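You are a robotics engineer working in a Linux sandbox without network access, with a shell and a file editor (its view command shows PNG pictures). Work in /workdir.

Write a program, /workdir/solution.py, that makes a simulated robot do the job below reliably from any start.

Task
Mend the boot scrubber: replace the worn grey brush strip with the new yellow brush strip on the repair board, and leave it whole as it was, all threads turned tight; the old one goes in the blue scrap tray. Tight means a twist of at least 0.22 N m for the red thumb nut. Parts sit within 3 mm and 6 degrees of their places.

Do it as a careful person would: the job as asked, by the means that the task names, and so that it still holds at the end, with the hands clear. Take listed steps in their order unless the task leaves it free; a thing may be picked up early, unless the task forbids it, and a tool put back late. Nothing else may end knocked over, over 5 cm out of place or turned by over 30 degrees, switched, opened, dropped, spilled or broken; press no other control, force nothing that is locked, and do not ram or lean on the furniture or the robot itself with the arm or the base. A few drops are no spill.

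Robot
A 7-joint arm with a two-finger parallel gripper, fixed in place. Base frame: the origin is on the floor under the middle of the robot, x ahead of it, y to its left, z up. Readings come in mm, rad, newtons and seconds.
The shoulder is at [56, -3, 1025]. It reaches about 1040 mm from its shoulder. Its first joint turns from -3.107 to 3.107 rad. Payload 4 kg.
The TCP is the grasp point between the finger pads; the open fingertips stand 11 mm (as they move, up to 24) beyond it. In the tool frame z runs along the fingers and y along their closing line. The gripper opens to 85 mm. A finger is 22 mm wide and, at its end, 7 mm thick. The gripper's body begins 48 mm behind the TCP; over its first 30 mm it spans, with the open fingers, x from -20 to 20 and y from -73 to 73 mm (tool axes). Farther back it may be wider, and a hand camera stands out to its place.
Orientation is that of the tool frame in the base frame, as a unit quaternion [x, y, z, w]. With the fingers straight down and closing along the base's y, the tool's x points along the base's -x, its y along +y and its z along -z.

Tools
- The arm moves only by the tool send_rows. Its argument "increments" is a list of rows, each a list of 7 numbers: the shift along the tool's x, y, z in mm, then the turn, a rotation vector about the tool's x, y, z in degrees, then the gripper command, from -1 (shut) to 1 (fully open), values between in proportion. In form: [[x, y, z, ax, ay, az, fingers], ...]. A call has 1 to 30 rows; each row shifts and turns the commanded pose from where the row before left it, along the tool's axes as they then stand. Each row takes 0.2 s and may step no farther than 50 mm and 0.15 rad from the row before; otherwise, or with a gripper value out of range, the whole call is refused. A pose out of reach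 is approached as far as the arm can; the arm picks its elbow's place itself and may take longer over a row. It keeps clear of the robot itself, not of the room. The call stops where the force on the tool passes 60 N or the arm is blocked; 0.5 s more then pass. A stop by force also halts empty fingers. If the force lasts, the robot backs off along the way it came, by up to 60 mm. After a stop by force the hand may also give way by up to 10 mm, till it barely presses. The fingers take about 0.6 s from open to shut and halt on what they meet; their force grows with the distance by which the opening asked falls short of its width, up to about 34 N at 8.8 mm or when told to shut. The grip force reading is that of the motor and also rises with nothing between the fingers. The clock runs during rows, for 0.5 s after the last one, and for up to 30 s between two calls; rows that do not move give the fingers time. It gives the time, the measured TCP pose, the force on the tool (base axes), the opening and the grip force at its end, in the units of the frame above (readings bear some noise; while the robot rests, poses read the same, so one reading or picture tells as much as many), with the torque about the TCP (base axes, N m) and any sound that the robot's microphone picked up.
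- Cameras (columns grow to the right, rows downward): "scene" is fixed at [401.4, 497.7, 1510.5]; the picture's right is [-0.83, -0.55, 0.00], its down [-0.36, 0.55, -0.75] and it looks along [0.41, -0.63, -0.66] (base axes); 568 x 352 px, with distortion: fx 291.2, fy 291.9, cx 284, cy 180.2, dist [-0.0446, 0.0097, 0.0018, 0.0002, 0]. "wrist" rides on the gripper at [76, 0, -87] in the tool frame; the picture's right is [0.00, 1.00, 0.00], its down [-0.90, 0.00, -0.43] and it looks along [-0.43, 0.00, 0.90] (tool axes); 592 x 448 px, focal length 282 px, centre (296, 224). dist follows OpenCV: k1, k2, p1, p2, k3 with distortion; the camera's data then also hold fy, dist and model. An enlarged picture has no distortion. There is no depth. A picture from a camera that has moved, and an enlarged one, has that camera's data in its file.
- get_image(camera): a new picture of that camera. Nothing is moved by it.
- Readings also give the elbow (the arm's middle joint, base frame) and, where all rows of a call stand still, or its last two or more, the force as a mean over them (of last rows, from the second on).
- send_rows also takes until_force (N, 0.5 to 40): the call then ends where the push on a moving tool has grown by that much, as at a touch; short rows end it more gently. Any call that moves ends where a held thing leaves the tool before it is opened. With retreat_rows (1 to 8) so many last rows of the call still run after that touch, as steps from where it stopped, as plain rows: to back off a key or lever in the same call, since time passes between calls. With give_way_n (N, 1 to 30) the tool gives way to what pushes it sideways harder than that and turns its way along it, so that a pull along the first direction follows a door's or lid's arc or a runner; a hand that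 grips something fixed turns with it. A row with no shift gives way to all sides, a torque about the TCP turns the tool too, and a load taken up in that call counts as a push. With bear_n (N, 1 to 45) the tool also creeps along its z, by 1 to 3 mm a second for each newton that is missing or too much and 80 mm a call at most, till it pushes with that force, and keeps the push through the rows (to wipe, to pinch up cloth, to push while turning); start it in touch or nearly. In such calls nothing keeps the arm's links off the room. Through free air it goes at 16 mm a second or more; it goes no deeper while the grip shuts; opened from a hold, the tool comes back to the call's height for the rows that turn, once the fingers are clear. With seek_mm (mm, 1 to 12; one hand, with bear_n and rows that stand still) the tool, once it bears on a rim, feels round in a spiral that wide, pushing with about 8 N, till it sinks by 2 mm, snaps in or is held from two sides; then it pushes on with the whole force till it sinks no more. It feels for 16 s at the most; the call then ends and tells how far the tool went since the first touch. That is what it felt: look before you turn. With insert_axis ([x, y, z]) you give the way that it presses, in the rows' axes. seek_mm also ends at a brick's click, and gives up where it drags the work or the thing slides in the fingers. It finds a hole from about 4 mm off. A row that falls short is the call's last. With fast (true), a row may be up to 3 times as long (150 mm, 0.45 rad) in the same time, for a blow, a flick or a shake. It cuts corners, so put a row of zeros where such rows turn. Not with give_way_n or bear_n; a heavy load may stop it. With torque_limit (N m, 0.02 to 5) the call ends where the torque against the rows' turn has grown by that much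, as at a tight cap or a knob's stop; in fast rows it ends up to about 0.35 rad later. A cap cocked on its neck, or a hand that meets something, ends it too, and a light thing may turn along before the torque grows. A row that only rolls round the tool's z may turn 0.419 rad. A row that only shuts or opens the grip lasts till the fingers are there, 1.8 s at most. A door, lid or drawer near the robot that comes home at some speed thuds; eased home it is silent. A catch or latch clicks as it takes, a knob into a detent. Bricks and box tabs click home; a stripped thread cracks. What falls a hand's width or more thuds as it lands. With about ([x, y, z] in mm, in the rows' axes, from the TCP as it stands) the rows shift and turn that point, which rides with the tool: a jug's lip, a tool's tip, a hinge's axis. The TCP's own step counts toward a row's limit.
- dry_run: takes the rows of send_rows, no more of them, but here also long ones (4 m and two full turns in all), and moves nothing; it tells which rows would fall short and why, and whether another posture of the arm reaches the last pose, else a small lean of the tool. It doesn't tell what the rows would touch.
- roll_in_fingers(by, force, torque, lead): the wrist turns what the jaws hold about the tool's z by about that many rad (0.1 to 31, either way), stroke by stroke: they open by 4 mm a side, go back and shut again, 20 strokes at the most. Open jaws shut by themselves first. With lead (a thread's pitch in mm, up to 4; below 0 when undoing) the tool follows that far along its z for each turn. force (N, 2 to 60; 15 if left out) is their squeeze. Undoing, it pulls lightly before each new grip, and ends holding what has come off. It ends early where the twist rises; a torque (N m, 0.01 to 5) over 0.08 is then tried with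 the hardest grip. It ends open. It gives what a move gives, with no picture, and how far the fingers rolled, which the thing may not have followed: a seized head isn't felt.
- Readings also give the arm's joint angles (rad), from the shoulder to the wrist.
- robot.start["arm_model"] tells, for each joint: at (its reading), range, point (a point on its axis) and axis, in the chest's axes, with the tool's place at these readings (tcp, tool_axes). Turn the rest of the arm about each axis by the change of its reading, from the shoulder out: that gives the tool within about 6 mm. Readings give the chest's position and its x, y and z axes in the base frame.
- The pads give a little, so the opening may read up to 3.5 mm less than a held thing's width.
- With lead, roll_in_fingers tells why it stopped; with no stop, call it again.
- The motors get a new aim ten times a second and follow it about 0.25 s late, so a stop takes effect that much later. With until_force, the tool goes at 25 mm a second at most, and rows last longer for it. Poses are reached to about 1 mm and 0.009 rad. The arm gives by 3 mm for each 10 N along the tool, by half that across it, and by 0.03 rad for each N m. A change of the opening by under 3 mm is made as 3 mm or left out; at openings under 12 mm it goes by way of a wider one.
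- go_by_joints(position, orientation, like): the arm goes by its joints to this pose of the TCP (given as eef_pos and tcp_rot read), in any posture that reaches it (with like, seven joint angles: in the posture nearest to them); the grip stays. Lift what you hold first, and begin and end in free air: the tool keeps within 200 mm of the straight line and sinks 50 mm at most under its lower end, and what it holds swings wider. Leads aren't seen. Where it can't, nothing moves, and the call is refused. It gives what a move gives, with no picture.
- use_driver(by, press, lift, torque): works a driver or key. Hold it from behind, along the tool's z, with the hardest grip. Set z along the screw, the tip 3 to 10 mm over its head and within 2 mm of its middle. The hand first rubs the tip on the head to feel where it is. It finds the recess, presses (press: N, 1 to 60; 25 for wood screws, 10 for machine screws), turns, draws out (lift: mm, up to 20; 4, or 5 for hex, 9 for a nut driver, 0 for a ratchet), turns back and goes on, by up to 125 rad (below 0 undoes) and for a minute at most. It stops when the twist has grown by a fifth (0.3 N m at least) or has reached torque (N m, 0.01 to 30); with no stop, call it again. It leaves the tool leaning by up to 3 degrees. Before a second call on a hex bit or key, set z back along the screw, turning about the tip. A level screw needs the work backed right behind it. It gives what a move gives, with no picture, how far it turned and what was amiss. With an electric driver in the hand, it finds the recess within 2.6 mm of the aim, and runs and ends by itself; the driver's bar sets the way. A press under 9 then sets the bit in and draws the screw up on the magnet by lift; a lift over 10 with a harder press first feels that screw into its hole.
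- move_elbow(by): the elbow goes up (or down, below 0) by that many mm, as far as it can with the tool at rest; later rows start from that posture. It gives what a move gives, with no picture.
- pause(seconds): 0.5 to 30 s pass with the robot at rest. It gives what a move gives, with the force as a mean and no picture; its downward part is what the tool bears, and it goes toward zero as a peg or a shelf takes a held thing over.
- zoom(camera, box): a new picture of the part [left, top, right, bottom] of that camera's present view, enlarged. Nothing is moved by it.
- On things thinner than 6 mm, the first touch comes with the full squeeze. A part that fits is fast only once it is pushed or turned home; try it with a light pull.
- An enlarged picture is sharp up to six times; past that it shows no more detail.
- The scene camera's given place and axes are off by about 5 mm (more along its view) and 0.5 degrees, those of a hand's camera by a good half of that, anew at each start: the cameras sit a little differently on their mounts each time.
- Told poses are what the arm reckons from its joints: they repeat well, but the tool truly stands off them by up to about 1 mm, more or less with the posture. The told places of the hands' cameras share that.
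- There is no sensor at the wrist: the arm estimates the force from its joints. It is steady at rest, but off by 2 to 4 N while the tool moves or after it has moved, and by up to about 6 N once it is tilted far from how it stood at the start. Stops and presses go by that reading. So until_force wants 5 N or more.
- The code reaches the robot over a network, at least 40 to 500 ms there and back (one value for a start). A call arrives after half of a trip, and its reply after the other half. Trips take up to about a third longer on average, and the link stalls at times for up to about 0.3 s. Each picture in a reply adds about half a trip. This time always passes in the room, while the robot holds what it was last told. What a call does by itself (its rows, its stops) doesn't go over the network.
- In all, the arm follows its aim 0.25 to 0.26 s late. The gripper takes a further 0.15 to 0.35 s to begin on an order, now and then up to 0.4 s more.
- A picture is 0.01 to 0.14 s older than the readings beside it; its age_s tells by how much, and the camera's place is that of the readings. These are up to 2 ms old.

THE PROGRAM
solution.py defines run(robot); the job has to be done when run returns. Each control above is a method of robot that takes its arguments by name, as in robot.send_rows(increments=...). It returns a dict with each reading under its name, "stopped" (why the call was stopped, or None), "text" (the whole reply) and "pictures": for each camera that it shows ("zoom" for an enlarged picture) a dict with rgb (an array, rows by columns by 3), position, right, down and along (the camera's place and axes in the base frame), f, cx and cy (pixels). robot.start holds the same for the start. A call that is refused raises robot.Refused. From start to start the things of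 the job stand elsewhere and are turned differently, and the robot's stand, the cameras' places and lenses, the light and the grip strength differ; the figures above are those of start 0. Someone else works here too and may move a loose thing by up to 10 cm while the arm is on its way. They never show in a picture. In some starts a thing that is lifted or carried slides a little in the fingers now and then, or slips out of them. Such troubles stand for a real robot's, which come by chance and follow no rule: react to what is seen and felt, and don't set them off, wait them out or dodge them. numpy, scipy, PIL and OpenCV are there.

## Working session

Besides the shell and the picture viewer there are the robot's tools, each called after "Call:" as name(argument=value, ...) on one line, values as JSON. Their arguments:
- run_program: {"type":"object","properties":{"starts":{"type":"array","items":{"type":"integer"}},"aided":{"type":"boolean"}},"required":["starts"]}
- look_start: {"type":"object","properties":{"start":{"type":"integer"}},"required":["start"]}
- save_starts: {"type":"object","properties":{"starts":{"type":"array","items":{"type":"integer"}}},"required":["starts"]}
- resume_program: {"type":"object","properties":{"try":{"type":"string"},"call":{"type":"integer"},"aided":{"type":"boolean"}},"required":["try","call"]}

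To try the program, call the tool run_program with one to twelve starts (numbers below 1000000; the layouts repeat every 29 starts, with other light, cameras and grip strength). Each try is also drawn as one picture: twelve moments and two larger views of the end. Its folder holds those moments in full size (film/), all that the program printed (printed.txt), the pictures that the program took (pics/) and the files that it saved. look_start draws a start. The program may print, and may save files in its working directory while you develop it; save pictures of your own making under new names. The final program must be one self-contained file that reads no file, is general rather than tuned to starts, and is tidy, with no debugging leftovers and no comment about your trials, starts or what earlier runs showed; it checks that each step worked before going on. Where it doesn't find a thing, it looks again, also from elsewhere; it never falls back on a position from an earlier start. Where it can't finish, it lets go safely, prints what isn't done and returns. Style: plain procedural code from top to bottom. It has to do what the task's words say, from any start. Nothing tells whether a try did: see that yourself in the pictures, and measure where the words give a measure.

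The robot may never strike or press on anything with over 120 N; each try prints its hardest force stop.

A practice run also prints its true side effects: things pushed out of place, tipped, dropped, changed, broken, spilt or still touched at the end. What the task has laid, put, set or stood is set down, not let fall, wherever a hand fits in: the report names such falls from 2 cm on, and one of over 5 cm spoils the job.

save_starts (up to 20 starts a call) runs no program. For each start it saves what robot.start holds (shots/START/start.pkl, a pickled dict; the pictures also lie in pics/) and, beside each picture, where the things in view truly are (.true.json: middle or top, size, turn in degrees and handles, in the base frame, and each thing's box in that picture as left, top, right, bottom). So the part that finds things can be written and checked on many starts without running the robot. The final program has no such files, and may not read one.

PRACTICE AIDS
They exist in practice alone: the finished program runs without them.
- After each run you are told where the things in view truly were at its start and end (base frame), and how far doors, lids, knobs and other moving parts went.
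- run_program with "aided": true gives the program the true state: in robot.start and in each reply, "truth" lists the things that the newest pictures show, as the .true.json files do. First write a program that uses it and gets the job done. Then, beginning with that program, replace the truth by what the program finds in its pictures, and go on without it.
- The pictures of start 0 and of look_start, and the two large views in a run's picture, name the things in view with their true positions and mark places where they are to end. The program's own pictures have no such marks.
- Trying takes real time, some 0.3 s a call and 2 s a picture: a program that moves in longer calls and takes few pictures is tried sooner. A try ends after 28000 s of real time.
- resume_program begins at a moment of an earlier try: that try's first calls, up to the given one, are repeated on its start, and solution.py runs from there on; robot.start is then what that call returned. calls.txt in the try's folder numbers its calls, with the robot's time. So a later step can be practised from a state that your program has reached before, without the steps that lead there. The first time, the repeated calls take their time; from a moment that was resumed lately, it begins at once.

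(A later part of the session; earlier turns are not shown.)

Call:
run_program(starts=[228,229,230,231,232,233,234,235,236,237,238,239])

```text
start 228: the program ran to its end; ended at 861 s after 520 calls; force stops 0; side effects: none; picture: runs/043_start228/film.png
truly, at the start (base frame, mm): yellow brush strip middle [569.0, -90.0, 786.0], turned -90.0 degrees; yellow brush strip middle [573.0, 110.0, 778.0], turned -1.0 degrees; yellow brush strip middle [677.0, -90.0, 786.0], turned -90.0 degrees; yellow brush strip middle [731.0, -90.0, 786.0], turned -90.0 degrees; black side brush middle [650.0, -6.0, 821.0], turned -90.0 degrees; black side brush middle [650.0, -175.0, 821.0], turned 90.0 degrees; red thumb nut middle [650.0, 5.0, 865.0], turned -90.0 degrees; red thumb nut middle [650.0, -185.0, 865.0], turned -90.0 degrees; worn grey brush strip middle [623.0, -90.0, 785.0], turned -90.0 degrees; scrap tray top [625.0, 188.0, 763.0], turned -90.0 degrees
truly, at the end (base frame, mm): yellow brush strip middle [569.0, -90.0, 786.0], turned -90.0 degrees; yellow brush strip middle [624.0, -90.0, 786.0], turned -90.0 degrees; yellow brush strip middle [677.0, -90.0, 786.0], turned -90.0 degrees; yellow brush strip middle [731.0, -90.0, 786.0], turned -90.0 degrees; black side brush middle [651.0, -6.0, 821.0], turned -90.0 degrees; black side brush middle [650.0, -175.0, 821.0], turned 90.0 degrees; red thumb nut middle [650.0, 5.0, 865.0], turned -124.0 degrees; red thumb nut middle [650.0, -185.0, 865.0], turned 102.0 degrees; worn grey brush strip middle [625.0, 187.0, 781.0], turned 0.0 degrees; scrap tray top [625.0, 188.0, 763.0], turned -90.0 degrees; boot scrubber frame middle [650.0, -90.0, 813.0], turned -90.0 degrees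; repair board middle [625.0, -90.0, 754.0], turned -90.0 degrees; blue scrap tray middle [625.0, 188.0, 774.0], turned -90.0 degrees
The right thumb nut is tight at about 0.51 N m.
The left thumb nut is tight at about 0.44 N m.
The scrubber is mended.

start 229: the program ran to its end; ended at 994 s after 543 calls; force stops 0; side effects: none; picture: runs/043_start229/film.png
truly, at the start (base frame, mm): yellow brush strip middle [569.0, -40.0, 786.0], turned -90.0 degrees; yellow brush strip middle [592.0, 140.0, 778.0], turned 0.0 degrees; yellow brush strip middle [677.0, -40.0, 786.0], turned -90.0 degrees; yellow brush strip middle [731.0, -40.0, 786.0], turned -90.0 degrees; black side brush middle [650.0, 44.0, 821.0], turned -90.0 degrees; black side brush middle [650.0, -125.0, 821.0], turned 90.0 degrees; red thumb nut middle [650.0, 55.0, 865.0], turned -90.0 degrees; red thumb nut middle [650.0, -135.0, 865.0], turned -90.0 degrees; worn grey brush strip middle [623.0, -40.0, 785.0], turned -90.0 degrees; scrap tray top [625.0, 238.0, 763.0], turned -90.0 degrees; blue scrap tray middle [625.0, 238.0, 774.0], turned -90.0 degrees
truly, at the end (base frame, mm): yellow brush strip middle [568.0, -40.0, 786.0], turned -90.0 degrees; yellow brush strip middle [623.0, -41.0, 786.0], turned -90.0 degrees; yellow brush strip middle [676.0, -40.0, 786.0], turned -90.0 degrees; yellow brush strip middle [730.0, -41.0, 786.0], turned -90.0 degrees; black side brush middle [649.0, 44.0, 821.0], turned -90.0 degrees; black side brush middle [650.0, -125.0, 821.0], turned 90.0 degrees; red thumb nut middle [649.0, 55.0, 865.0], turned -121.0 degrees; red thumb nut middle [649.0, -135.0, 865.0], turned -49.0 degrees; worn grey brush strip middle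 [624.0, 237.0, 781.0], turned 0.0 degrees; scrap tray top [624.0, 238.0, 763.0], turned -90.0 degrees; boot scrubber frame middle [649.0, -40.0, 813.0], turned -90.0 degrees; repair board middle [624.0, -40.0, 754.0], turned -90.0 degrees; blue scrap tray middle [624.0, 238.0, 774.0], turned -90.0 degrees
Trying again: the new strip slipped out of the fingers.
The right thumb nut is tight at about 0.46 N m.
The left thumb nut is tight at about 0.46 N m.
The scrubber is mended.

start 230: the program ran to its end; ended at 960 s after 516 calls; force stops 0; side effects: none; picture: runs/043_start230/film.png
truly, at the start (base frame, mm): yellow brush strip middle [619.0, -90.0, 786.0], turned -90.0 degrees; yellow brush strip middle [675.0, 85.0, 778.0], turned 0.0 degrees; yellow brush strip middle [727.0, -90.0, 786.0], turned -90.0 degrees; yellow brush strip middle [781.0, -90.0, 786.0], turned -90.0 degrees; black side brush middle [700.0, -6.0, 821.0], turned -90.0 degrees; black side brush middle [700.0, -175.0, 821.0], turned 90.0 degrees; red thumb nut middle [700.0, 5.0, 865.0], turned -90.0 degrees; red thumb nut middle [700.0, -185.0, 865.0], turned -90.0 degrees; worn grey brush strip middle [673.0, -90.0, 785.0], turned -90.0 degrees; scrap tray top [675.0, 188.0, 763.0], turned -90.0 degrees; repair board middle [675.0, -90.0, 754.0], turned -90.0 degrees; boot scrubber frame middle [700.0, -90.0, 813.0], turned -90.0 degrees
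truly, at the end (base frame, mm): yellow brush strip middle [619.0, -90.0, 786.0], turned -90.0 degrees; yellow brush strip middle [674.0, -91.0, 786.0], turned -90.0 degrees; yellow brush strip middle [727.0, -90.0, 786.0], turned -90.0 degrees; yellow brush strip middle [781.0, -90.0, 786.0], turned -90.0 degrees; black side brush middle [700.0, -6.0, 821.0], turned -90.0 degrees; black side brush middle [700.0, -175.0, 821.0], turned 90.0 degrees; red thumb nut middle [700.0, 5.0, 865.0], turned 111.0 degrees; red thumb nut middle [700.0, -185.0, 865.0], turned 103.0 degrees; worn grey brush strip middle [676.0, 189.0, 781.0], turned 0.0 degrees; scrap tray top [675.0, 188.0, 763.0], turned -90.0 degrees; boot scrubber frame middle [700.0, -90.0, 813.0], turned -90.0 degrees; repair board middle [675.0, -90.0, 754.0], turned -90.0 degrees; blue scrap tray middle [675.0, 188.0, 774.0], turned -90.0 degrees
The right thumb nut is tight at about 0.42 N m.
The left thumb nut is tight at about 0.42 N m.
The scrubber is mended.

start 231: the program ran to its end; ended at 981 s after 564 calls; force stops 0; side effects: none; picture: runs/043_start231/film.png
truly, at the start (base frame, mm): yellow brush strip middle [619.0, -190.0, 786.0], turned -90.0 degrees; yellow brush strip middle [675.0, -15.0, 778.0], turned 0.0 degrees; yellow brush strip middle [727.0, -190.0, 786.0], turned -90.0 degrees; yellow brush strip middle [781.0, -190.0, 786.0], turned -90.0 degrees; black side brush middle [700.0, -106.0, 821.0], turned -90.0 degrees; black side brush middle [700.0, -275.0, 821.0], turned 90.0 degrees; red thumb nut middle [700.0, -95.0, 865.0], turned -90.0 degrees; red thumb nut middle [700.0, -285.0, 865.0], turned -90.0 degrees; worn grey brush strip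 middle [673.0, -190.0, 785.0], turned -90.0 degrees; scrap tray top [675.0, 88.0, 763.0], turned -90.0 degrees; yellow duster middle [598.0, 279.0, 767.0], its own corners [[506.0, 313.0, 751.0], [508.0, 230.0, 759.0], [690.0, 277.0, 751.0], [609.0, 384.0, 751.0]], 28% lying open; blue scrap tray middle [675.0, 88.0, 774.0], turned -90.0 degrees
truly, at the end (base frame, mm): yellow brush strip middle [619.0, -190.0, 786.0], turned -90.0 degrees; yellow brush strip middle [673.0, -190.0, 786.0], turned -90.0 degrees; yellow brush strip middle [727.0, -190.0, 786.0], turned -90.0 degrees; yellow brush strip middle [781.0, -190.0, 786.0], turned -90.0 degrees; black side brush middle [700.0, -105.0, 821.0], turned -90.0 degrees; black side brush middle [699.0, -275.0, 821.0], turned 90.0 degrees; red thumb nut middle [700.0, -95.0, 865.0], turned 153.0 degrees; red thumb nut middle [700.0, -285.0, 865.0], turned 112.0 degrees; worn grey brush strip middle [675.0, 87.0, 781.0], turned 0.0 degrees; scrap tray top [675.0, 88.0, 763.0], turned -90.0 degrees; boot scrubber frame middle [700.0, -190.0, 813.0], turned -90.0 degrees; repair board middle [675.0, -190.0, 754.0], turned -90.0 degrees; blue scrap tray middle [675.0, 88.0, 774.0], turned -90.0 degrees
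The right thumb nut is tight at about 0.47 N m.
The left thumb nut is tight at about 0.44 N m.
The scrubber is mended.

start 232: the program ran to its end; ended at 963 s after 545 calls; force stops 0; side effects: none; picture: runs/043_start232/film.png
truly, at the start (base frame, mm): yellow brush strip middle [569.0, -190.0, 786.0], turned -90.0 degrees; yellow brush strip middle [625.0, -15.0, 778.0], turned 0.0 degrees; yellow brush strip middle [677.0, -190.0, 786.0], turned -90.0 degrees; yellow brush strip middle [731.0, -190.0, 786.0], turned -90.0 degrees; black side brush middle [650.0, -105.0, 821.0], turned -90.0 degrees; black side brush middle [650.0, -275.0, 821.0], turned 90.0 degrees; red thumb nut middle [650.0, -95.0, 865.0], turned -90.0 degrees; red thumb nut middle [650.0, -285.0, 865.0], turned -90.0 degrees; worn grey brush strip middle [623.0, -190.0, 785.0], turned -90.0 degrees; scrap tray top [625.0, 88.0, 763.0], turned -90.0 degrees
truly, at the end (base frame, mm): yellow brush strip middle [569.0, -191.0, 786.0], turned -90.0 degrees; yellow brush strip middle [623.0, -192.0, 786.0], turned -90.0 degrees; yellow brush strip middle [677.0, -191.0, 786.0], turned -90.0 degrees; yellow brush strip middle [731.0, -191.0, 786.0], turned -90.0 degrees; black side brush middle [650.0, -106.0, 821.0], turned -90.0 degrees; black side brush middle [650.0, -275.0, 821.0], turned 90.0 degrees; red thumb nut middle [650.0, -96.0, 865.0], turned 146.0 degrees; red thumb nut middle [650.0, -286.0, 865.0], turned 91.0 degrees; worn grey brush strip middle [625.0, 86.0, 781.0], turned 0.0 degrees; scrap tray top [625.0, 88.0, 763.0], turned -90.0 degrees; boot scrubber frame middle [650.0, -191.0, 813.0], turned -90.0 degrees; repair board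 middle [625.0, -190.0, 754.0], turned -90.0 degrees; blue scrap tray middle [625.0, 88.0, 774.0], turned -90.0 degrees
Trying again: the worn strip slipped out of the fingers.
The right thumb nut is tight at about 0.46 N m.
The left thumb nut is tight at about 0.43 N m.
The scrubber is mended.

start 233: the program ran to its end; ended at 1006 s after 543 calls; force stops 0; side effects: none; picture: runs/043_start233/film.png
truly, at the start (base frame, mm): yellow brush strip middle [519.0, -40.0, 786.0], turned -90.0 degrees; yellow brush strip middle [584.0, 129.0, 778.0], turned -167.0 degrees; yellow brush strip middle [627.0, -40.0, 786.0], turned -90.0 degrees; yellow brush strip middle [681.0, -40.0, 786.0], turned -90.0 degrees; black side brush middle [600.0, 44.0, 821.0], turned -90.0 degrees; black side brush middle [600.0, -125.0, 821.0], turned 90.0 degrees; red thumb nut middle [600.0, 55.0, 865.0], turned -90.0 degrees; red thumb nut middle [600.0, -135.0, 865.0], turned -90.0 degrees; worn grey brush strip middle [573.0, -40.0, 785.0], turned -90.0 degrees; scrap tray top [575.0, 238.0, 763.0], turned -90.0 degrees; blue scrap tray middle [575.0, 238.0, 774.0], turned -90.0 degrees; yellow duster middle [498.0, 429.0, 767.0], its own corners [[406.0, 463.0, 751.0], [409.0, 380.0, 759.0], [590.0, 427.0, 751.0], [509.0, 534.0, 751.0]], 28% lying open
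truly, at the end (base frame, mm): yellow brush strip middle [519.0, -40.0, 786.0], turned -90.0 degrees; yellow brush strip middle [574.0, -40.0, 786.0], turned 90.0 degrees; yellow brush strip middle [628.0, -40.0, 786.0], turned -90.0 degrees; yellow brush strip middle [682.0, -40.0, 786.0], turned -90.0 degrees; black side brush middle [601.0, 44.0, 821.0], turned -90.0 degrees; black side brush middle [601.0, -126.0, 821.0], turned 90.0 degrees; red thumb nut middle [601.0, 55.0, 865.0], turned 100.0 degrees; red thumb nut middle [600.0, -135.0, 865.0], turned -124.0 degrees; worn grey brush strip middle [576.0, 238.0, 781.0], turned 0.0 degrees; scrap tray top [576.0, 238.0, 763.0], turned -90.0 degrees; boot scrubber frame middle [600.0, -40.0, 813.0], turned -90.0 degrees; repair board middle [575.0, -40.0, 754.0], turned -90.0 degrees; blue scrap tray middle [576.0, 238.0, 774.0], turned -90.0 degrees
The right thumb nut is tight at about 0.44 N m.
The left thumb nut is tight at about 0.48 N m.
The scrubber is mended.

start 234: the program ran to its end; ended at 926 s after 499 calls; force stops 0; side effects: none; picture: runs/043_start234/film.png
truly, at the start (base frame, mm): yellow brush strip middle [619.0, -140.0, 786.0], turned -90.0 degrees; yellow brush strip middle [675.0, 35.0, 778.0], turned 0.0 degrees; yellow brush strip middle [727.0, -140.0, 786.0], turned -90.0 degrees; yellow brush strip middle [781.0, -140.0, 786.0], turned -90.0 degrees; black side brush middle [700.0, -56.0, 821.0], turned -90.0 degrees; black side brush middle [700.0, -225.0, 821.0], turned 90.0 degrees; red thumb nut middle [700.0, -45.0, 865.0], turned -90.0 degrees; red thumb nut middle [700.0, -235.0, 865.0], turned -90.0 degrees; worn grey brush strip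 middle [673.0, -140.0, 785.0], turned -90.0 degrees; scrap tray top [675.0, 138.0, 763.0], turned -90.0 degrees
truly, at the end (base frame, mm): yellow brush strip middle [619.0, -140.0, 786.0], turned -90.0 degrees; yellow brush strip middle [673.0, -141.0, 786.0], turned -90.0 degrees; yellow brush strip middle [727.0, -140.0, 786.0], turned -90.0 degrees; yellow brush strip middle [781.0, -140.0, 786.0], turned -90.0 degrees; black side brush middle [700.0, -55.0, 821.0], turned -90.0 degrees; black side brush middle [700.0, -224.0, 821.0], turned 90.0 degrees; red thumb nut middle [700.0, -45.0, 865.0], turned -170.0 degrees; red thumb nut middle [700.0, -235.0, 865.0], turned 97.0 degrees; worn grey brush strip middle [676.0, 139.0, 781.0], turned 0.0 degrees; scrap tray top [675.0, 138.0, 763.0], turned -90.0 degrees; boot scrubber frame middle [700.0, -140.0, 813.0], turned -90.0 degrees; repair board middle [675.0, -140.0, 754.0], turned -90.0 degrees; blue scrap tray middle [675.0, 138.0, 774.0], turned -90.0 degrees
The right thumb nut is tight at about 0.45 N m.
The left thumb nut is tight at about 0.42 N m.
The scrubber is mended.

start 235: the program ran to its end; ended at 1012 s after 578 calls; force stops 0; side effects: none; picture: runs/043_start235/film.png
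truly, at the start (base frame, mm): yellow brush strip middle [569.0, -40.0, 786.0], turned -90.0 degrees; yellow brush strip middle [604.0, 111.0, 778.0], turned -178.0 degrees; yellow brush strip middle [677.0, -40.0, 786.0], turned -90.0 degrees; yellow brush strip middle [731.0, -40.0, 786.0], turned -90.0 degrees; black side brush middle [650.0, 45.0, 821.0], turned -90.0 degrees; black side brush middle [650.0, -125.0, 821.0], turned 90.0 degrees; red thumb nut middle [650.0, 55.0, 865.0], turned -90.0 degrees; red thumb nut middle [650.0, -135.0, 865.0], turned -90.0 degrees; worn grey brush strip middle [623.0, -40.0, 785.0], turned -90.0 degrees; scrap tray top [625.0, 238.0, 763.0], turned -90.0 degrees
truly, at the end (base frame, mm): yellow brush strip middle [570.0, -40.0, 786.0], turned -90.0 degrees; yellow brush strip middle [624.0, -40.0, 786.0], turned 90.0 degrees; yellow brush strip middle [678.0, -40.0, 786.0], turned -90.0 degrees; yellow brush strip middle [732.0, -40.0, 786.0], turned -90.0 degrees; black side brush middle [652.0, 44.0, 821.0], turned -90.0 degrees; black side brush middle [650.0, -124.0, 821.0], turned 90.0 degrees; red thumb nut middle [651.0, 55.0, 865.0], turned 99.0 degrees; red thumb nut middle [651.0, -135.0, 865.0], turned -152.0 degrees; worn grey brush strip middle [625.0, 238.0, 781.0], turned 0.0 degrees; scrap tray top [626.0, 238.0, 763.0], turned -90.0 degrees; boot scrubber frame middle [651.0, -40.0, 813.0], turned -90.0 degrees; repair board middle [626.0, -40.0, 754.0], turned -90.0 degrees; blue scrap tray middle [626.0, 238.0, 774.0], turned -90.0 degrees
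The right thumb nut is tight at about 0.44 N m.
Trying again: the left thumb nut slipped out of the fingers.
The left thumb nut is tight at about 0.47 N m.
The scrubber is mended.

start 236: the program ran to its end; ended at 963 s after 517 calls; force stops 0; side effects: none; picture: runs/043_start236/film.png
truly, at the start (base frame, mm): yellow brush strip middle [619.0, -190.0, 786.0], turned -90.0 degrees; yellow brush strip middle [596.0, -2.0, 778.0], turned -6.0 degrees; yellow brush strip middle [727.0, -190.0, 786.0], turned -90.0 degrees; yellow brush strip middle [781.0, -190.0, 786.0], turned -90.0 degrees; black side brush middle [700.0, -105.0, 821.0], turned -90.0 degrees; black side brush middle [700.0, -275.0, 821.0], turned 90.0 degrees; red thumb nut middle [700.0, -95.0, 865.0], turned -90.0 degrees; red thumb nut middle [700.0, -285.0, 865.0], turned -90.0 degrees; worn grey brush strip middle [673.0, -190.0, 785.0], turned -90.0 degrees; scrap tray top [675.0, 88.0, 763.0], turned -90.0 degrees
truly, at the end (base frame, mm): yellow brush strip middle [619.0, -190.0, 786.0], turned -90.0 degrees; yellow brush strip middle [674.0, -191.0, 786.0], turned -90.0 degrees; yellow brush strip middle [727.0, -190.0, 786.0], turned -90.0 degrees; yellow brush strip middle [781.0, -190.0, 786.0], turned -90.0 degrees; black side brush middle [701.0, -106.0, 821.0], turned -90.0 degrees; black side brush middle [701.0, -275.0, 821.0], turned 90.0 degrees; red thumb nut middle [700.0, -95.0, 865.0], turned 153.0 degrees; red thumb nut middle [700.0, -285.0, 865.0], turned 95.0 degrees; worn grey brush strip middle [675.0, 87.0, 781.0], turned 0.0 degrees; scrap tray top [675.0, 88.0, 763.0], turned -90.0 degrees; boot scrubber frame middle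 [700.0, -190.0, 813.0], turned -90.0 degrees; repair board middle [675.0, -190.0, 754.0], turned -90.0 degrees; blue scrap tray middle [675.0, 88.0, 774.0], turned -90.0 degrees
The right thumb nut is tight at about 0.44 N m.
The left thumb nut is tight at about 0.54 N m.
The scrubber is mended.

start 237: the program ran to its end; ended at 1108 s after 584 calls; force stops 0; side effects: none; picture: runs/043_start237/film.png
truly, at the start (base frame, mm): yellow brush strip middle [669.0, -40.0, 786.0], turned -90.0 degrees; yellow brush strip middle [725.0, 135.0, 778.0], turned 0.0 degrees; yellow brush strip middle [777.0, -40.0, 786.0], turned -90.0 degrees; yellow brush strip middle [831.0, -40.0, 786.0], turned -90.0 degrees; black side brush middle [750.0, 44.0, 821.0], turned -90.0 degrees; black side brush middle [750.0, -125.0, 821.0], turned 90.0 degrees; red thumb nut middle [750.0, 55.0, 865.0], turned -90.0 degrees; red thumb nut middle [750.0, -135.0, 865.0], turned -90.0 degrees; worn grey brush strip middle [723.0, -40.0, 785.0], turned -90.0 degrees; scrap tray top [725.0, 238.0, 763.0], turned -90.0 degrees
truly, at the end (base frame, mm): yellow brush strip middle [669.0, -40.0, 786.0], turned -90.0 degrees; yellow brush strip middle [723.0, -41.0, 786.0], turned -90.0 degrees; yellow brush strip middle [777.0, -41.0, 786.0], turned -90.0 degrees; yellow brush strip middle [831.0, -41.0, 786.0], turned -90.0 degrees; black side brush middle [751.0, 44.0, 821.0], turned -90.0 degrees; black side brush middle [750.0, -125.0, 821.0], turned 90.0 degrees; red thumb nut middle [750.0, 54.0, 865.0], turned 101.0 degrees; red thumb nut middle [750.0, -136.0, 865.0], turned -121.0 degrees; worn grey brush strip middle [725.0, 237.0, 781.0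], turned 0.0 degrees; scrap tray top [725.0, 238.0, 763.0], turned -90.0 degrees; boot scrubber frame middle [750.0, -41.0, 813.0], turned -90.0 degrees; repair board middle [725.0, -40.0, 754.0], turned -90.0 degrees; blue scrap tray middle [725.0, 238.0, 774.0], turned -90.0 degrees
Trying again: the left side brush slipped out of the fingers.
The right thumb nut is tight at about 0.43 N m.
The left thumb nut is tight at about 0.64 N m.
The scrubber is mended.

start 238: the program ran to its end; ended at 894 s after 499 calls; force stops 0; side effects: none; picture: runs/043_start238/film.png
truly, at the start (base frame, mm): yellow brush strip middle [519.0, -190.0, 786.0], turned -90.0 degrees; yellow brush strip middle [575.0, -15.0, 778.0], turned 0.0 degrees; yellow brush strip middle [627.0, -190.0, 786.0], turned -90.0 degrees; yellow brush strip middle [681.0, -190.0, 786.0], turned -90.0 degrees; black side brush middle [600.0, -106.0, 821.0], turned -90.0 degrees; black side brush middle [600.0, -275.0, 821.0], turned 90.0 degrees; red thumb nut middle [600.0, -95.0, 865.0], turned -90.0 degrees; red thumb nut middle [600.0, -285.0, 865.0], turned -90.0 degrees; worn grey brush strip middle [573.0, -190.0, 785.0], turned -90.0 degrees; scrap tray top [575.0, 88.0, 763.0], turned -90.0 degrees; boot scrubber frame middle [600.0, -190.0, 813.0], turned -90.0 degrees; repair board middle [575.0, -190.0, 754.0], turned -90.0 degrees; blue scrap tray middle [575.0, 88.0, 774.0], turned -90.0 degrees
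truly, at the end (base frame, mm): yellow brush strip middle [519.0, -191.0, 786.0], turned -90.0 degrees; yellow brush strip middle [573.0, -191.0, 786.0], turned -90.0 degrees; yellow brush strip middle [627.0, -191.0, 786.0], turned -90.0 degrees; yellow brush strip middle [681.0, -191.0, 786.0], turned -90.0 degrees; black side brush middle [600.0, -106.0, 821.0], turned -90.0 degrees; black side brush middle [600.0, -276.0, 821.0], turned 90.0 degrees; red thumb nut middle [600.0, -96.0, 865.0], turned 147.0 degrees; red thumb nut middle [599.0, -286.0, 865.0], turned -149.0 degrees; worn grey brush strip middle [575.0, 88.0, 781.0], turned 0.0 degrees; scrap tray top [575.0, 87.0, 763.0], turned -90.0 degrees; boot scrubber frame middle [600.0, -191.0, 813.0], turned -90.0 degrees; repair board middle [575.0, -191.0, 754.0], turned -90.0 degrees; blue scrap tray middle [575.0, 87.0, 774.0], turned -90.0 degrees
The right thumb nut is tight at about 0.47 N m.
The left thumb nut is tight at about 0.54 N m.
The scrubber is mended.

start 239: the program ran to its end; ended at 989 s after 514 calls; force stops 0; side effects: none; picture: runs/043_start239/film.png
truly, at the start (base frame, mm): yellow brush strip middle [669.0, -90.0, 786.0], turned -90.0 degrees; yellow brush strip middle [637.0, 82.0, 778.0], turned -11.0 degrees; yellow brush strip middle [777.0, -90.0, 786.0], turned -90.0 degrees; yellow brush strip middle [831.0, -90.0, 786.0], turned -90.0 degrees; black side brush middle [750.0, -6.0, 821.0], turned -90.0 degrees; black side brush middle [750.0, -175.0, 821.0], turned 90.0 degrees; red thumb nut middle [750.0, 5.0, 865.0], turned -90.0 degrees; red thumb nut middle [750.0, -185.0, 865.0], turned -90.0 degrees; worn grey brush strip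 middle [723.0, -90.0, 785.0], turned -90.0 degrees; scrap tray top [725.0, 188.0, 763.0], turned -90.0 degrees
truly, at the end (base frame, mm): yellow brush strip middle [669.0, -91.0, 786.0], turned -90.0 degrees; yellow brush strip middle [724.0, -91.0, 786.0], turned -90.0 degrees; yellow brush strip middle [777.0, -90.0, 786.0], turned -90.0 degrees; yellow brush strip middle [831.0, -90.0, 786.0], turned -90.0 degrees; black side brush middle [749.0, -6.0, 821.0], turned -90.0 degrees; black side brush middle [751.0, -175.0, 821.0], turned 90.0 degrees; red thumb nut middle [750.0, 5.0, 865.0], turned 142.0 degrees; red thumb nut middle [750.0, -185.0, 865.0], turned -131.0 degrees; worn grey brush strip middle [725.0, 187.0, 781.0], turned 0.0 degrees; scrap tray top [725.0, 188.0, 763.0], turned -90.0 degrees; boot scrubber frame middle [750.0, -90.0, 813.0], turned -90.0 degrees; repair board middle [725.0, -90.0, 754.0], turned -90.0 degrees; blue scrap tray middle [725.0, 188.0, 774.0], turned -90.0 degrees
The right thumb nut is tight at about 0.47 N m.
The left thumb nut is tight at about 0.44 N m.
The scrubber is mended.
```

Call:
run_program(starts=[240,241,242,243,244])

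```text
start 240: the program ran to its end; ended at 987 s after 544 calls; force stops 0; side effects: none; picture: runs/044_start240/film.png
truly, at the start (base frame, mm): yellow brush strip middle [569.0, -190.0, 786.0], turned -90.0 degrees; yellow brush strip middle [625.0, -15.0, 778.0], turned 0.0 degrees; yellow brush strip middle [677.0, -190.0, 786.0], turned -90.0 degrees; yellow brush strip middle [731.0, -190.0, 786.0], turned -90.0 degrees; black side brush middle [650.0, -106.0, 821.0], turned -90.0 degrees; black side brush middle [650.0, -275.0, 821.0], turned 90.0 degrees; red thumb nut middle [650.0, -95.0, 865.0], turned -90.0 degrees; red thumb nut middle [650.0, -285.0, 865.0], turned -90.0 degrees; worn grey brush strip middle [623.0, -190.0, 785.0], turned -90.0 degrees; scrap tray top [625.0, 88.0, 763.0], turned -90.0 degrees; blue scrap tray middle [625.0, 88.0, 774.0], turned -90.0 degrees; boot scrubber frame middle [650.0, -190.0, 813.0], turned -90.0 degrees; repair board middle [625.0, -190.0, 754.0], turned -90.0 degrees
truly, at the end (base frame, mm): yellow brush strip middle [568.0, -190.0, 786.0], turned -90.0 degrees; yellow brush strip middle [623.0, -189.0, 786.0], turned -90.0 degrees; yellow brush strip middle [676.0, -190.0, 786.0], turned -90.0 degrees; yellow brush strip middle [730.0, -190.0, 786.0], turned -90.0 degrees; black side brush middle [649.0, -105.0, 821.0], turned -90.0 degrees; black side brush middle [649.0, -274.0, 821.0], turned 90.0 degrees; red thumb nut middle [649.0, -95.0, 865.0], turned -118.0 degrees; red thumb nut middle [649.0, -285.0, 865.0], turned 97.0 degrees; worn grey brush strip middle [624.0, 88.0, 781.0], turned 0.0 degrees; scrap tray top [624.0, 88.0, 763.0], turned -90.0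 degrees; boot scrubber frame middle [649.0, -190.0, 813.0], turned -90.0 degrees; repair board middle [624.0, -190.0, 754.0], turned -90.0 degrees; blue scrap tray middle [624.0, 88.0, 774.0], turned -90.0 degrees
Trying again: the left thumb nut slipped out of the fingers.
The right thumb nut is tight at about 0.43 N m.
The left thumb nut is tight at about 0.46 N m.
The scrubber is mended.

start 241: the program ran to its end; ended at 971 s after 505 calls; force stops 0; side effects: none; picture: runs/044_start241/film.png
truly, at the start (base frame, mm): yellow brush strip middle [569.0, -140.0, 786.0], turned -90.0 degrees; yellow brush strip middle [541.0, 60.0, 778.0], turned -178.0 degrees; yellow brush strip middle [677.0, -140.0, 786.0], turned -90.0 degrees; yellow brush strip middle [731.0, -140.0, 786.0], turned -90.0 degrees; black side brush middle [650.0, -55.0, 821.0], turned -90.0 degrees; black side brush middle [650.0, -225.0, 821.0], turned 90.0 degrees; red thumb nut middle [650.0, -45.0, 865.0], turned -90.0 degrees; red thumb nut middle [650.0, -235.0, 865.0], turned -90.0 degrees; worn grey brush strip middle [623.0, -140.0, 785.0], turned -90.0 degrees; scrap tray top [625.0, 138.0, 763.0], turned -90.0 degrees
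truly, at the end (base frame, mm): yellow brush strip middle [570.0, -140.0, 786.0], turned -90.0 degrees; yellow brush strip middle [625.0, -140.0, 786.0], turned 90.0 degrees; yellow brush strip middle [678.0, -140.0, 786.0], turned -90.0 degrees; yellow brush strip middle [732.0, -140.0, 786.0], turned -90.0 degrees; black side brush middle [650.0, -56.0, 821.0], turned -90.0 degrees; black side brush middle [651.0, -224.0, 821.0], turned 90.0 degrees; red thumb nut middle [651.0, -45.0, 865.0], turned -133.0 degrees; red thumb nut middle [651.0, -235.0, 865.0], turned 91.0 degrees; worn grey brush strip middle [624.0, 138.0, 781.0], turned 0.0 degrees; scrap tray top [626.0, 138.0, 763.0], turned -90.0 degrees; boot scrubber frame middle [651.0, -140.0, 813.0], turned -90.0 degrees; repair board middle [626.0, -140.0, 754.0], turned -90.0 degrees; blue scrap tray middle [626.0, 138.0, 774.0], turned -90.0 degrees
The right thumb nut is tight at about 0.43 N m.
The left thumb nut is tight at about 0.52 N m.
The scrubber is mended.

start 242: the program ran to its end; ended at 848 s after 501 calls; force stops 0; side effects: none; picture: runs/044_start242/film.png
truly, at the start (base frame, mm): yellow brush strip middle [569.0, -140.0, 786.0], turned -90.0 degrees; yellow brush strip middle [625.0, 35.0, 778.0], turned 0.0 degrees; yellow brush strip middle [677.0, -140.0, 786.0], turned -90.0 degrees; yellow brush strip middle [731.0, -140.0, 786.0], turned -90.0 degrees; black side brush middle [650.0, -56.0, 821.0], turned -90.0 degrees; black side brush middle [650.0, -225.0, 821.0], turned 90.0 degrees; red thumb nut middle [650.0, -45.0, 865.0], turned -90.0 degrees; red thumb nut middle [650.0, -235.0, 865.0], turned -90.0 degrees; worn grey brush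 strip middle [623.0, -140.0, 785.0], turned -90.0 degrees; scrap tray top [625.0, 138.0, 763.0], turned -90.0 degrees; repair board middle [625.0, -140.0, 754.0], turned -90.0 degrees; boot scrubber frame middle [650.0, -140.0, 813.0], turned -90.0 degrees; blue scrap tray middle [625.0, 138.0, 774.0], turned -90.0 degrees
truly, at the end (base frame, mm): yellow brush strip middle [569.0, -140.0, 786.0], turned -90.0 degrees; yellow brush strip middle [623.0, -141.0, 786.0], turned -90.0 degrees; yellow brush strip middle [677.0, -140.0, 786.0], turned -90.0 degrees; yellow brush strip middle [731.0, -140.0, 786.0], turned -90.0 degrees; black side brush middle [651.0, -56.0, 821.0], turned -90.0 degrees; black side brush middle [651.0, -225.0, 821.0], turned 90.0 degrees; red thumb nut middle [650.0, -45.0, 865.0], turned 156.0 degrees; red thumb nut middle [650.0, -235.0, 865.0], turned 90.0 degrees; worn grey brush strip middle [625.0, 137.0, 781.0], turned 0.0 degrees; scrap tray top [625.0, 138.0, 763.0], turned -90.0 degrees; boot scrubber frame middle [650.0, -140.0, 813.0], turned -90.0 degrees; repair board middle [625.0, -140.0, 754.0], turned -90.0 degrees; blue scrap tray middle [625.0, 138.0, 774.0], turned -90.0 degrees
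The right thumb nut is tight at about 0.45 N m.
The left thumb nut is tight at about 0.53 N m.
The scrubber is mended.

start 243: the program ran to its end; ended at 1109 s after 548 calls; force stops 0; side effects: none; picture: runs/044_start243/film.png
truly, at the start (base frame, mm): yellow brush strip middle [569.0, -140.0, 786.0], turned -90.0 degrees; yellow brush strip middle [625.0, 35.0, 778.0], turned 0.0 degrees; yellow brush strip middle [677.0, -140.0, 786.0], turned -90.0 degrees; yellow brush strip middle [731.0, -140.0, 786.0], turned -90.0 degrees; black side brush middle [650.0, -56.0, 821.0], turned -90.0 degrees; black side brush middle [650.0, -225.0, 821.0], turned 90.0 degrees; red thumb nut middle [650.0, -45.0, 865.0], turned -90.0 degrees; red thumb nut middle [650.0, -235.0, 865.0], turned -90.0 degrees; worn grey brush strip middle [623.0, -140.0, 785.0], turned -90.0 degrees; scrap tray top [625.0, 138.0, 763.0], turned -90.0 degrees; yellow duster middle [548.0, 329.0, 767.0], its own corners [[456.0, 363.0, 751.0], [458.0, 280.0, 759.0], [640.0, 327.0, 751.0], [559.0, 434.0, 751.0]], 28% lying open; blue scrap tray middle [625.0, 138.0, 774.0], turned -90.0 degrees
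truly, at the end (base frame, mm): yellow brush strip middle [568.0, -140.0, 786.0], turned -90.0 degrees; yellow brush strip middle [622.0, -139.0, 786.0], turned -90.0 degrees; yellow brush strip middle [676.0, -140.0, 786.0], turned -90.0 degrees; yellow brush strip middle [731.0, -140.0, 786.0], turned -90.0 degrees; black side brush middle [649.0, -56.0, 821.0], turned -90.0 degrees; black side brush middle [650.0, -225.0, 821.0], turned 90.0 degrees; red thumb nut middle [649.0, -45.0, 865.0], turned -123.0 degrees; red thumb nut middle [649.0, -235.0, 865.0], turned 86.0 degrees; worn grey brush strip middle [625.0, 138.0, 781.0], turned 0.0 degrees; scrap tray top [625.0, 138.0, 763.0], turned -90.0 degrees; boot scrubber frame middle [649.0, -140.0, 813.0], turned -90.0 degrees; repair board middle [625.0, -140.0, 754.0], turned -90.0 degrees; blue scrap tray middle [625.0, 138.0, 774.0], turned -90.0 degrees
Trying again: the left side brush slipped out of the fingers.
The right thumb nut is tight at about 0.46 N m.
The left thumb nut is tight at about 0.45 N m.
The scrubber is mended.

start 244: the program ran to its end; ended at 940 s after 508 calls; force stops 0; side effects: none; picture: runs/044_start244/film.png
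truly, at the start (base frame, mm): yellow brush strip middle [569.0, -40.0, 786.0], turned -90.0 degrees; yellow brush strip middle [625.0, 135.0, 778.0], turned 0.0 degrees; yellow brush strip middle [677.0, -40.0, 786.0], turned -90.0 degrees; yellow brush strip middle [731.0, -40.0, 786.0], turned -90.0 degrees; black side brush middle [650.0, 44.0, 821.0], turned -90.0 degrees; black side brush middle [650.0, -125.0, 821.0], turned 90.0 degrees; red thumb nut middle [650.0, 55.0, 865.0], turned -90.0 degrees; red thumb nut middle [650.0, -135.0, 865.0], turned -90.0 degrees; worn grey brush strip middle [623.0, -40.0, 785.0], turned -90.0 degrees; scrap tray top [625.0, 238.0, 763.0], turned -90.0 degrees
truly, at the end (base frame, mm): yellow brush strip middle [569.0, -39.0, 786.0], turned -90.0 degrees; yellow brush strip middle [624.0, -40.0, 786.0], turned -90.0 degrees; yellow brush strip middle [678.0, -40.0, 786.0], turned -90.0 degrees; yellow brush strip middle [731.0, -40.0, 786.0], turned -90.0 degrees; black side brush middle [651.0, 45.0, 821.0], turned -90.0 degrees; black side brush middle [651.0, -125.0, 821.0], turned 90.0 degrees; red thumb nut middle [650.0, 55.0, 865.0], turned 2.0 degrees; red thumb nut middle [650.0, -135.0, 865.0], turned -144.0 degrees; worn grey brush strip middle [627.0, 239.0, 781.0], turned 0.0 degrees; scrap tray top [625.0, 238.0, 763.0], turned -90.0 degrees; boot scrubber frame middle [650.0, -40.0, 813.0], turned -90.0 degrees; repair board middle [625.0, -40.0, 754.0], turned -90.0 degrees; blue scrap tray middle [625.0, 238.0, 774.0], turned -90.0 degrees
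The right thumb nut is tight at about 0.53 N m.
The left thumb nut is tight at about 0.46 N m.
The scrubber is mended.
```

```bash
cd /workdir; cmp core.py solution.py && echo same; cat runs/04[234]_*/printed.txt | grep -o "about [0-9.]*" | sort | sed -n '1p;$p'; grep -c slipped runs/04[234]_*/printed.txt | grep -v ":0"; cat runs/04[234]_*/printed.txt | grep -c mended; cat runs/04[234]_*/printed.txt | grep "Trying\|Stopped"
```

```text
same
about 0.42
about 0.64
runs/042_start219/printed.txt:1
runs/043_start229/printed.txt:1
runs/043_start232/printed.txt:1
runs/043_start235/printed.txt:1
runs/043_start237/printed.txt:1
runs/044_start240/printed.txt:1
runs/044_start243/printed.txt:1
29
Trying again: the left side brush slipped out of the fingers.
Trying again: the new strip slipped out of the fingers.
Trying again: the worn strip slipped out of the fingers.
Trying again: the left thumb nut slipped out of the fingers.
Trying again: the left side brush slipped out of the fingers.
Trying again: the left thumb nut slipped out of the fingers.
Trying again: the left side brush slipped out of the fingers.
```

```bash
cd /workdir && cmp solution.py core.py && echo same && python3 -m py_compile solution.py && echo compiles && wc -l solution.py && grep -n -E "^(import|from) " solution.py && grep -n -i -E "open\(|truth|pickle|imwrite|\.save\(|np\.load" solution.py; echo done
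```

```text
same
compiles
1577 solution.py
10:from contextlib import suppress
11:from itertools import combinations, islice, product
12:from types import SimpleNamespace
14:import cv2
15:import numpy as np
16:from scipy.optimize import least_squares, minimize
17:from scipy.spatial.transform import Rotation
done
```

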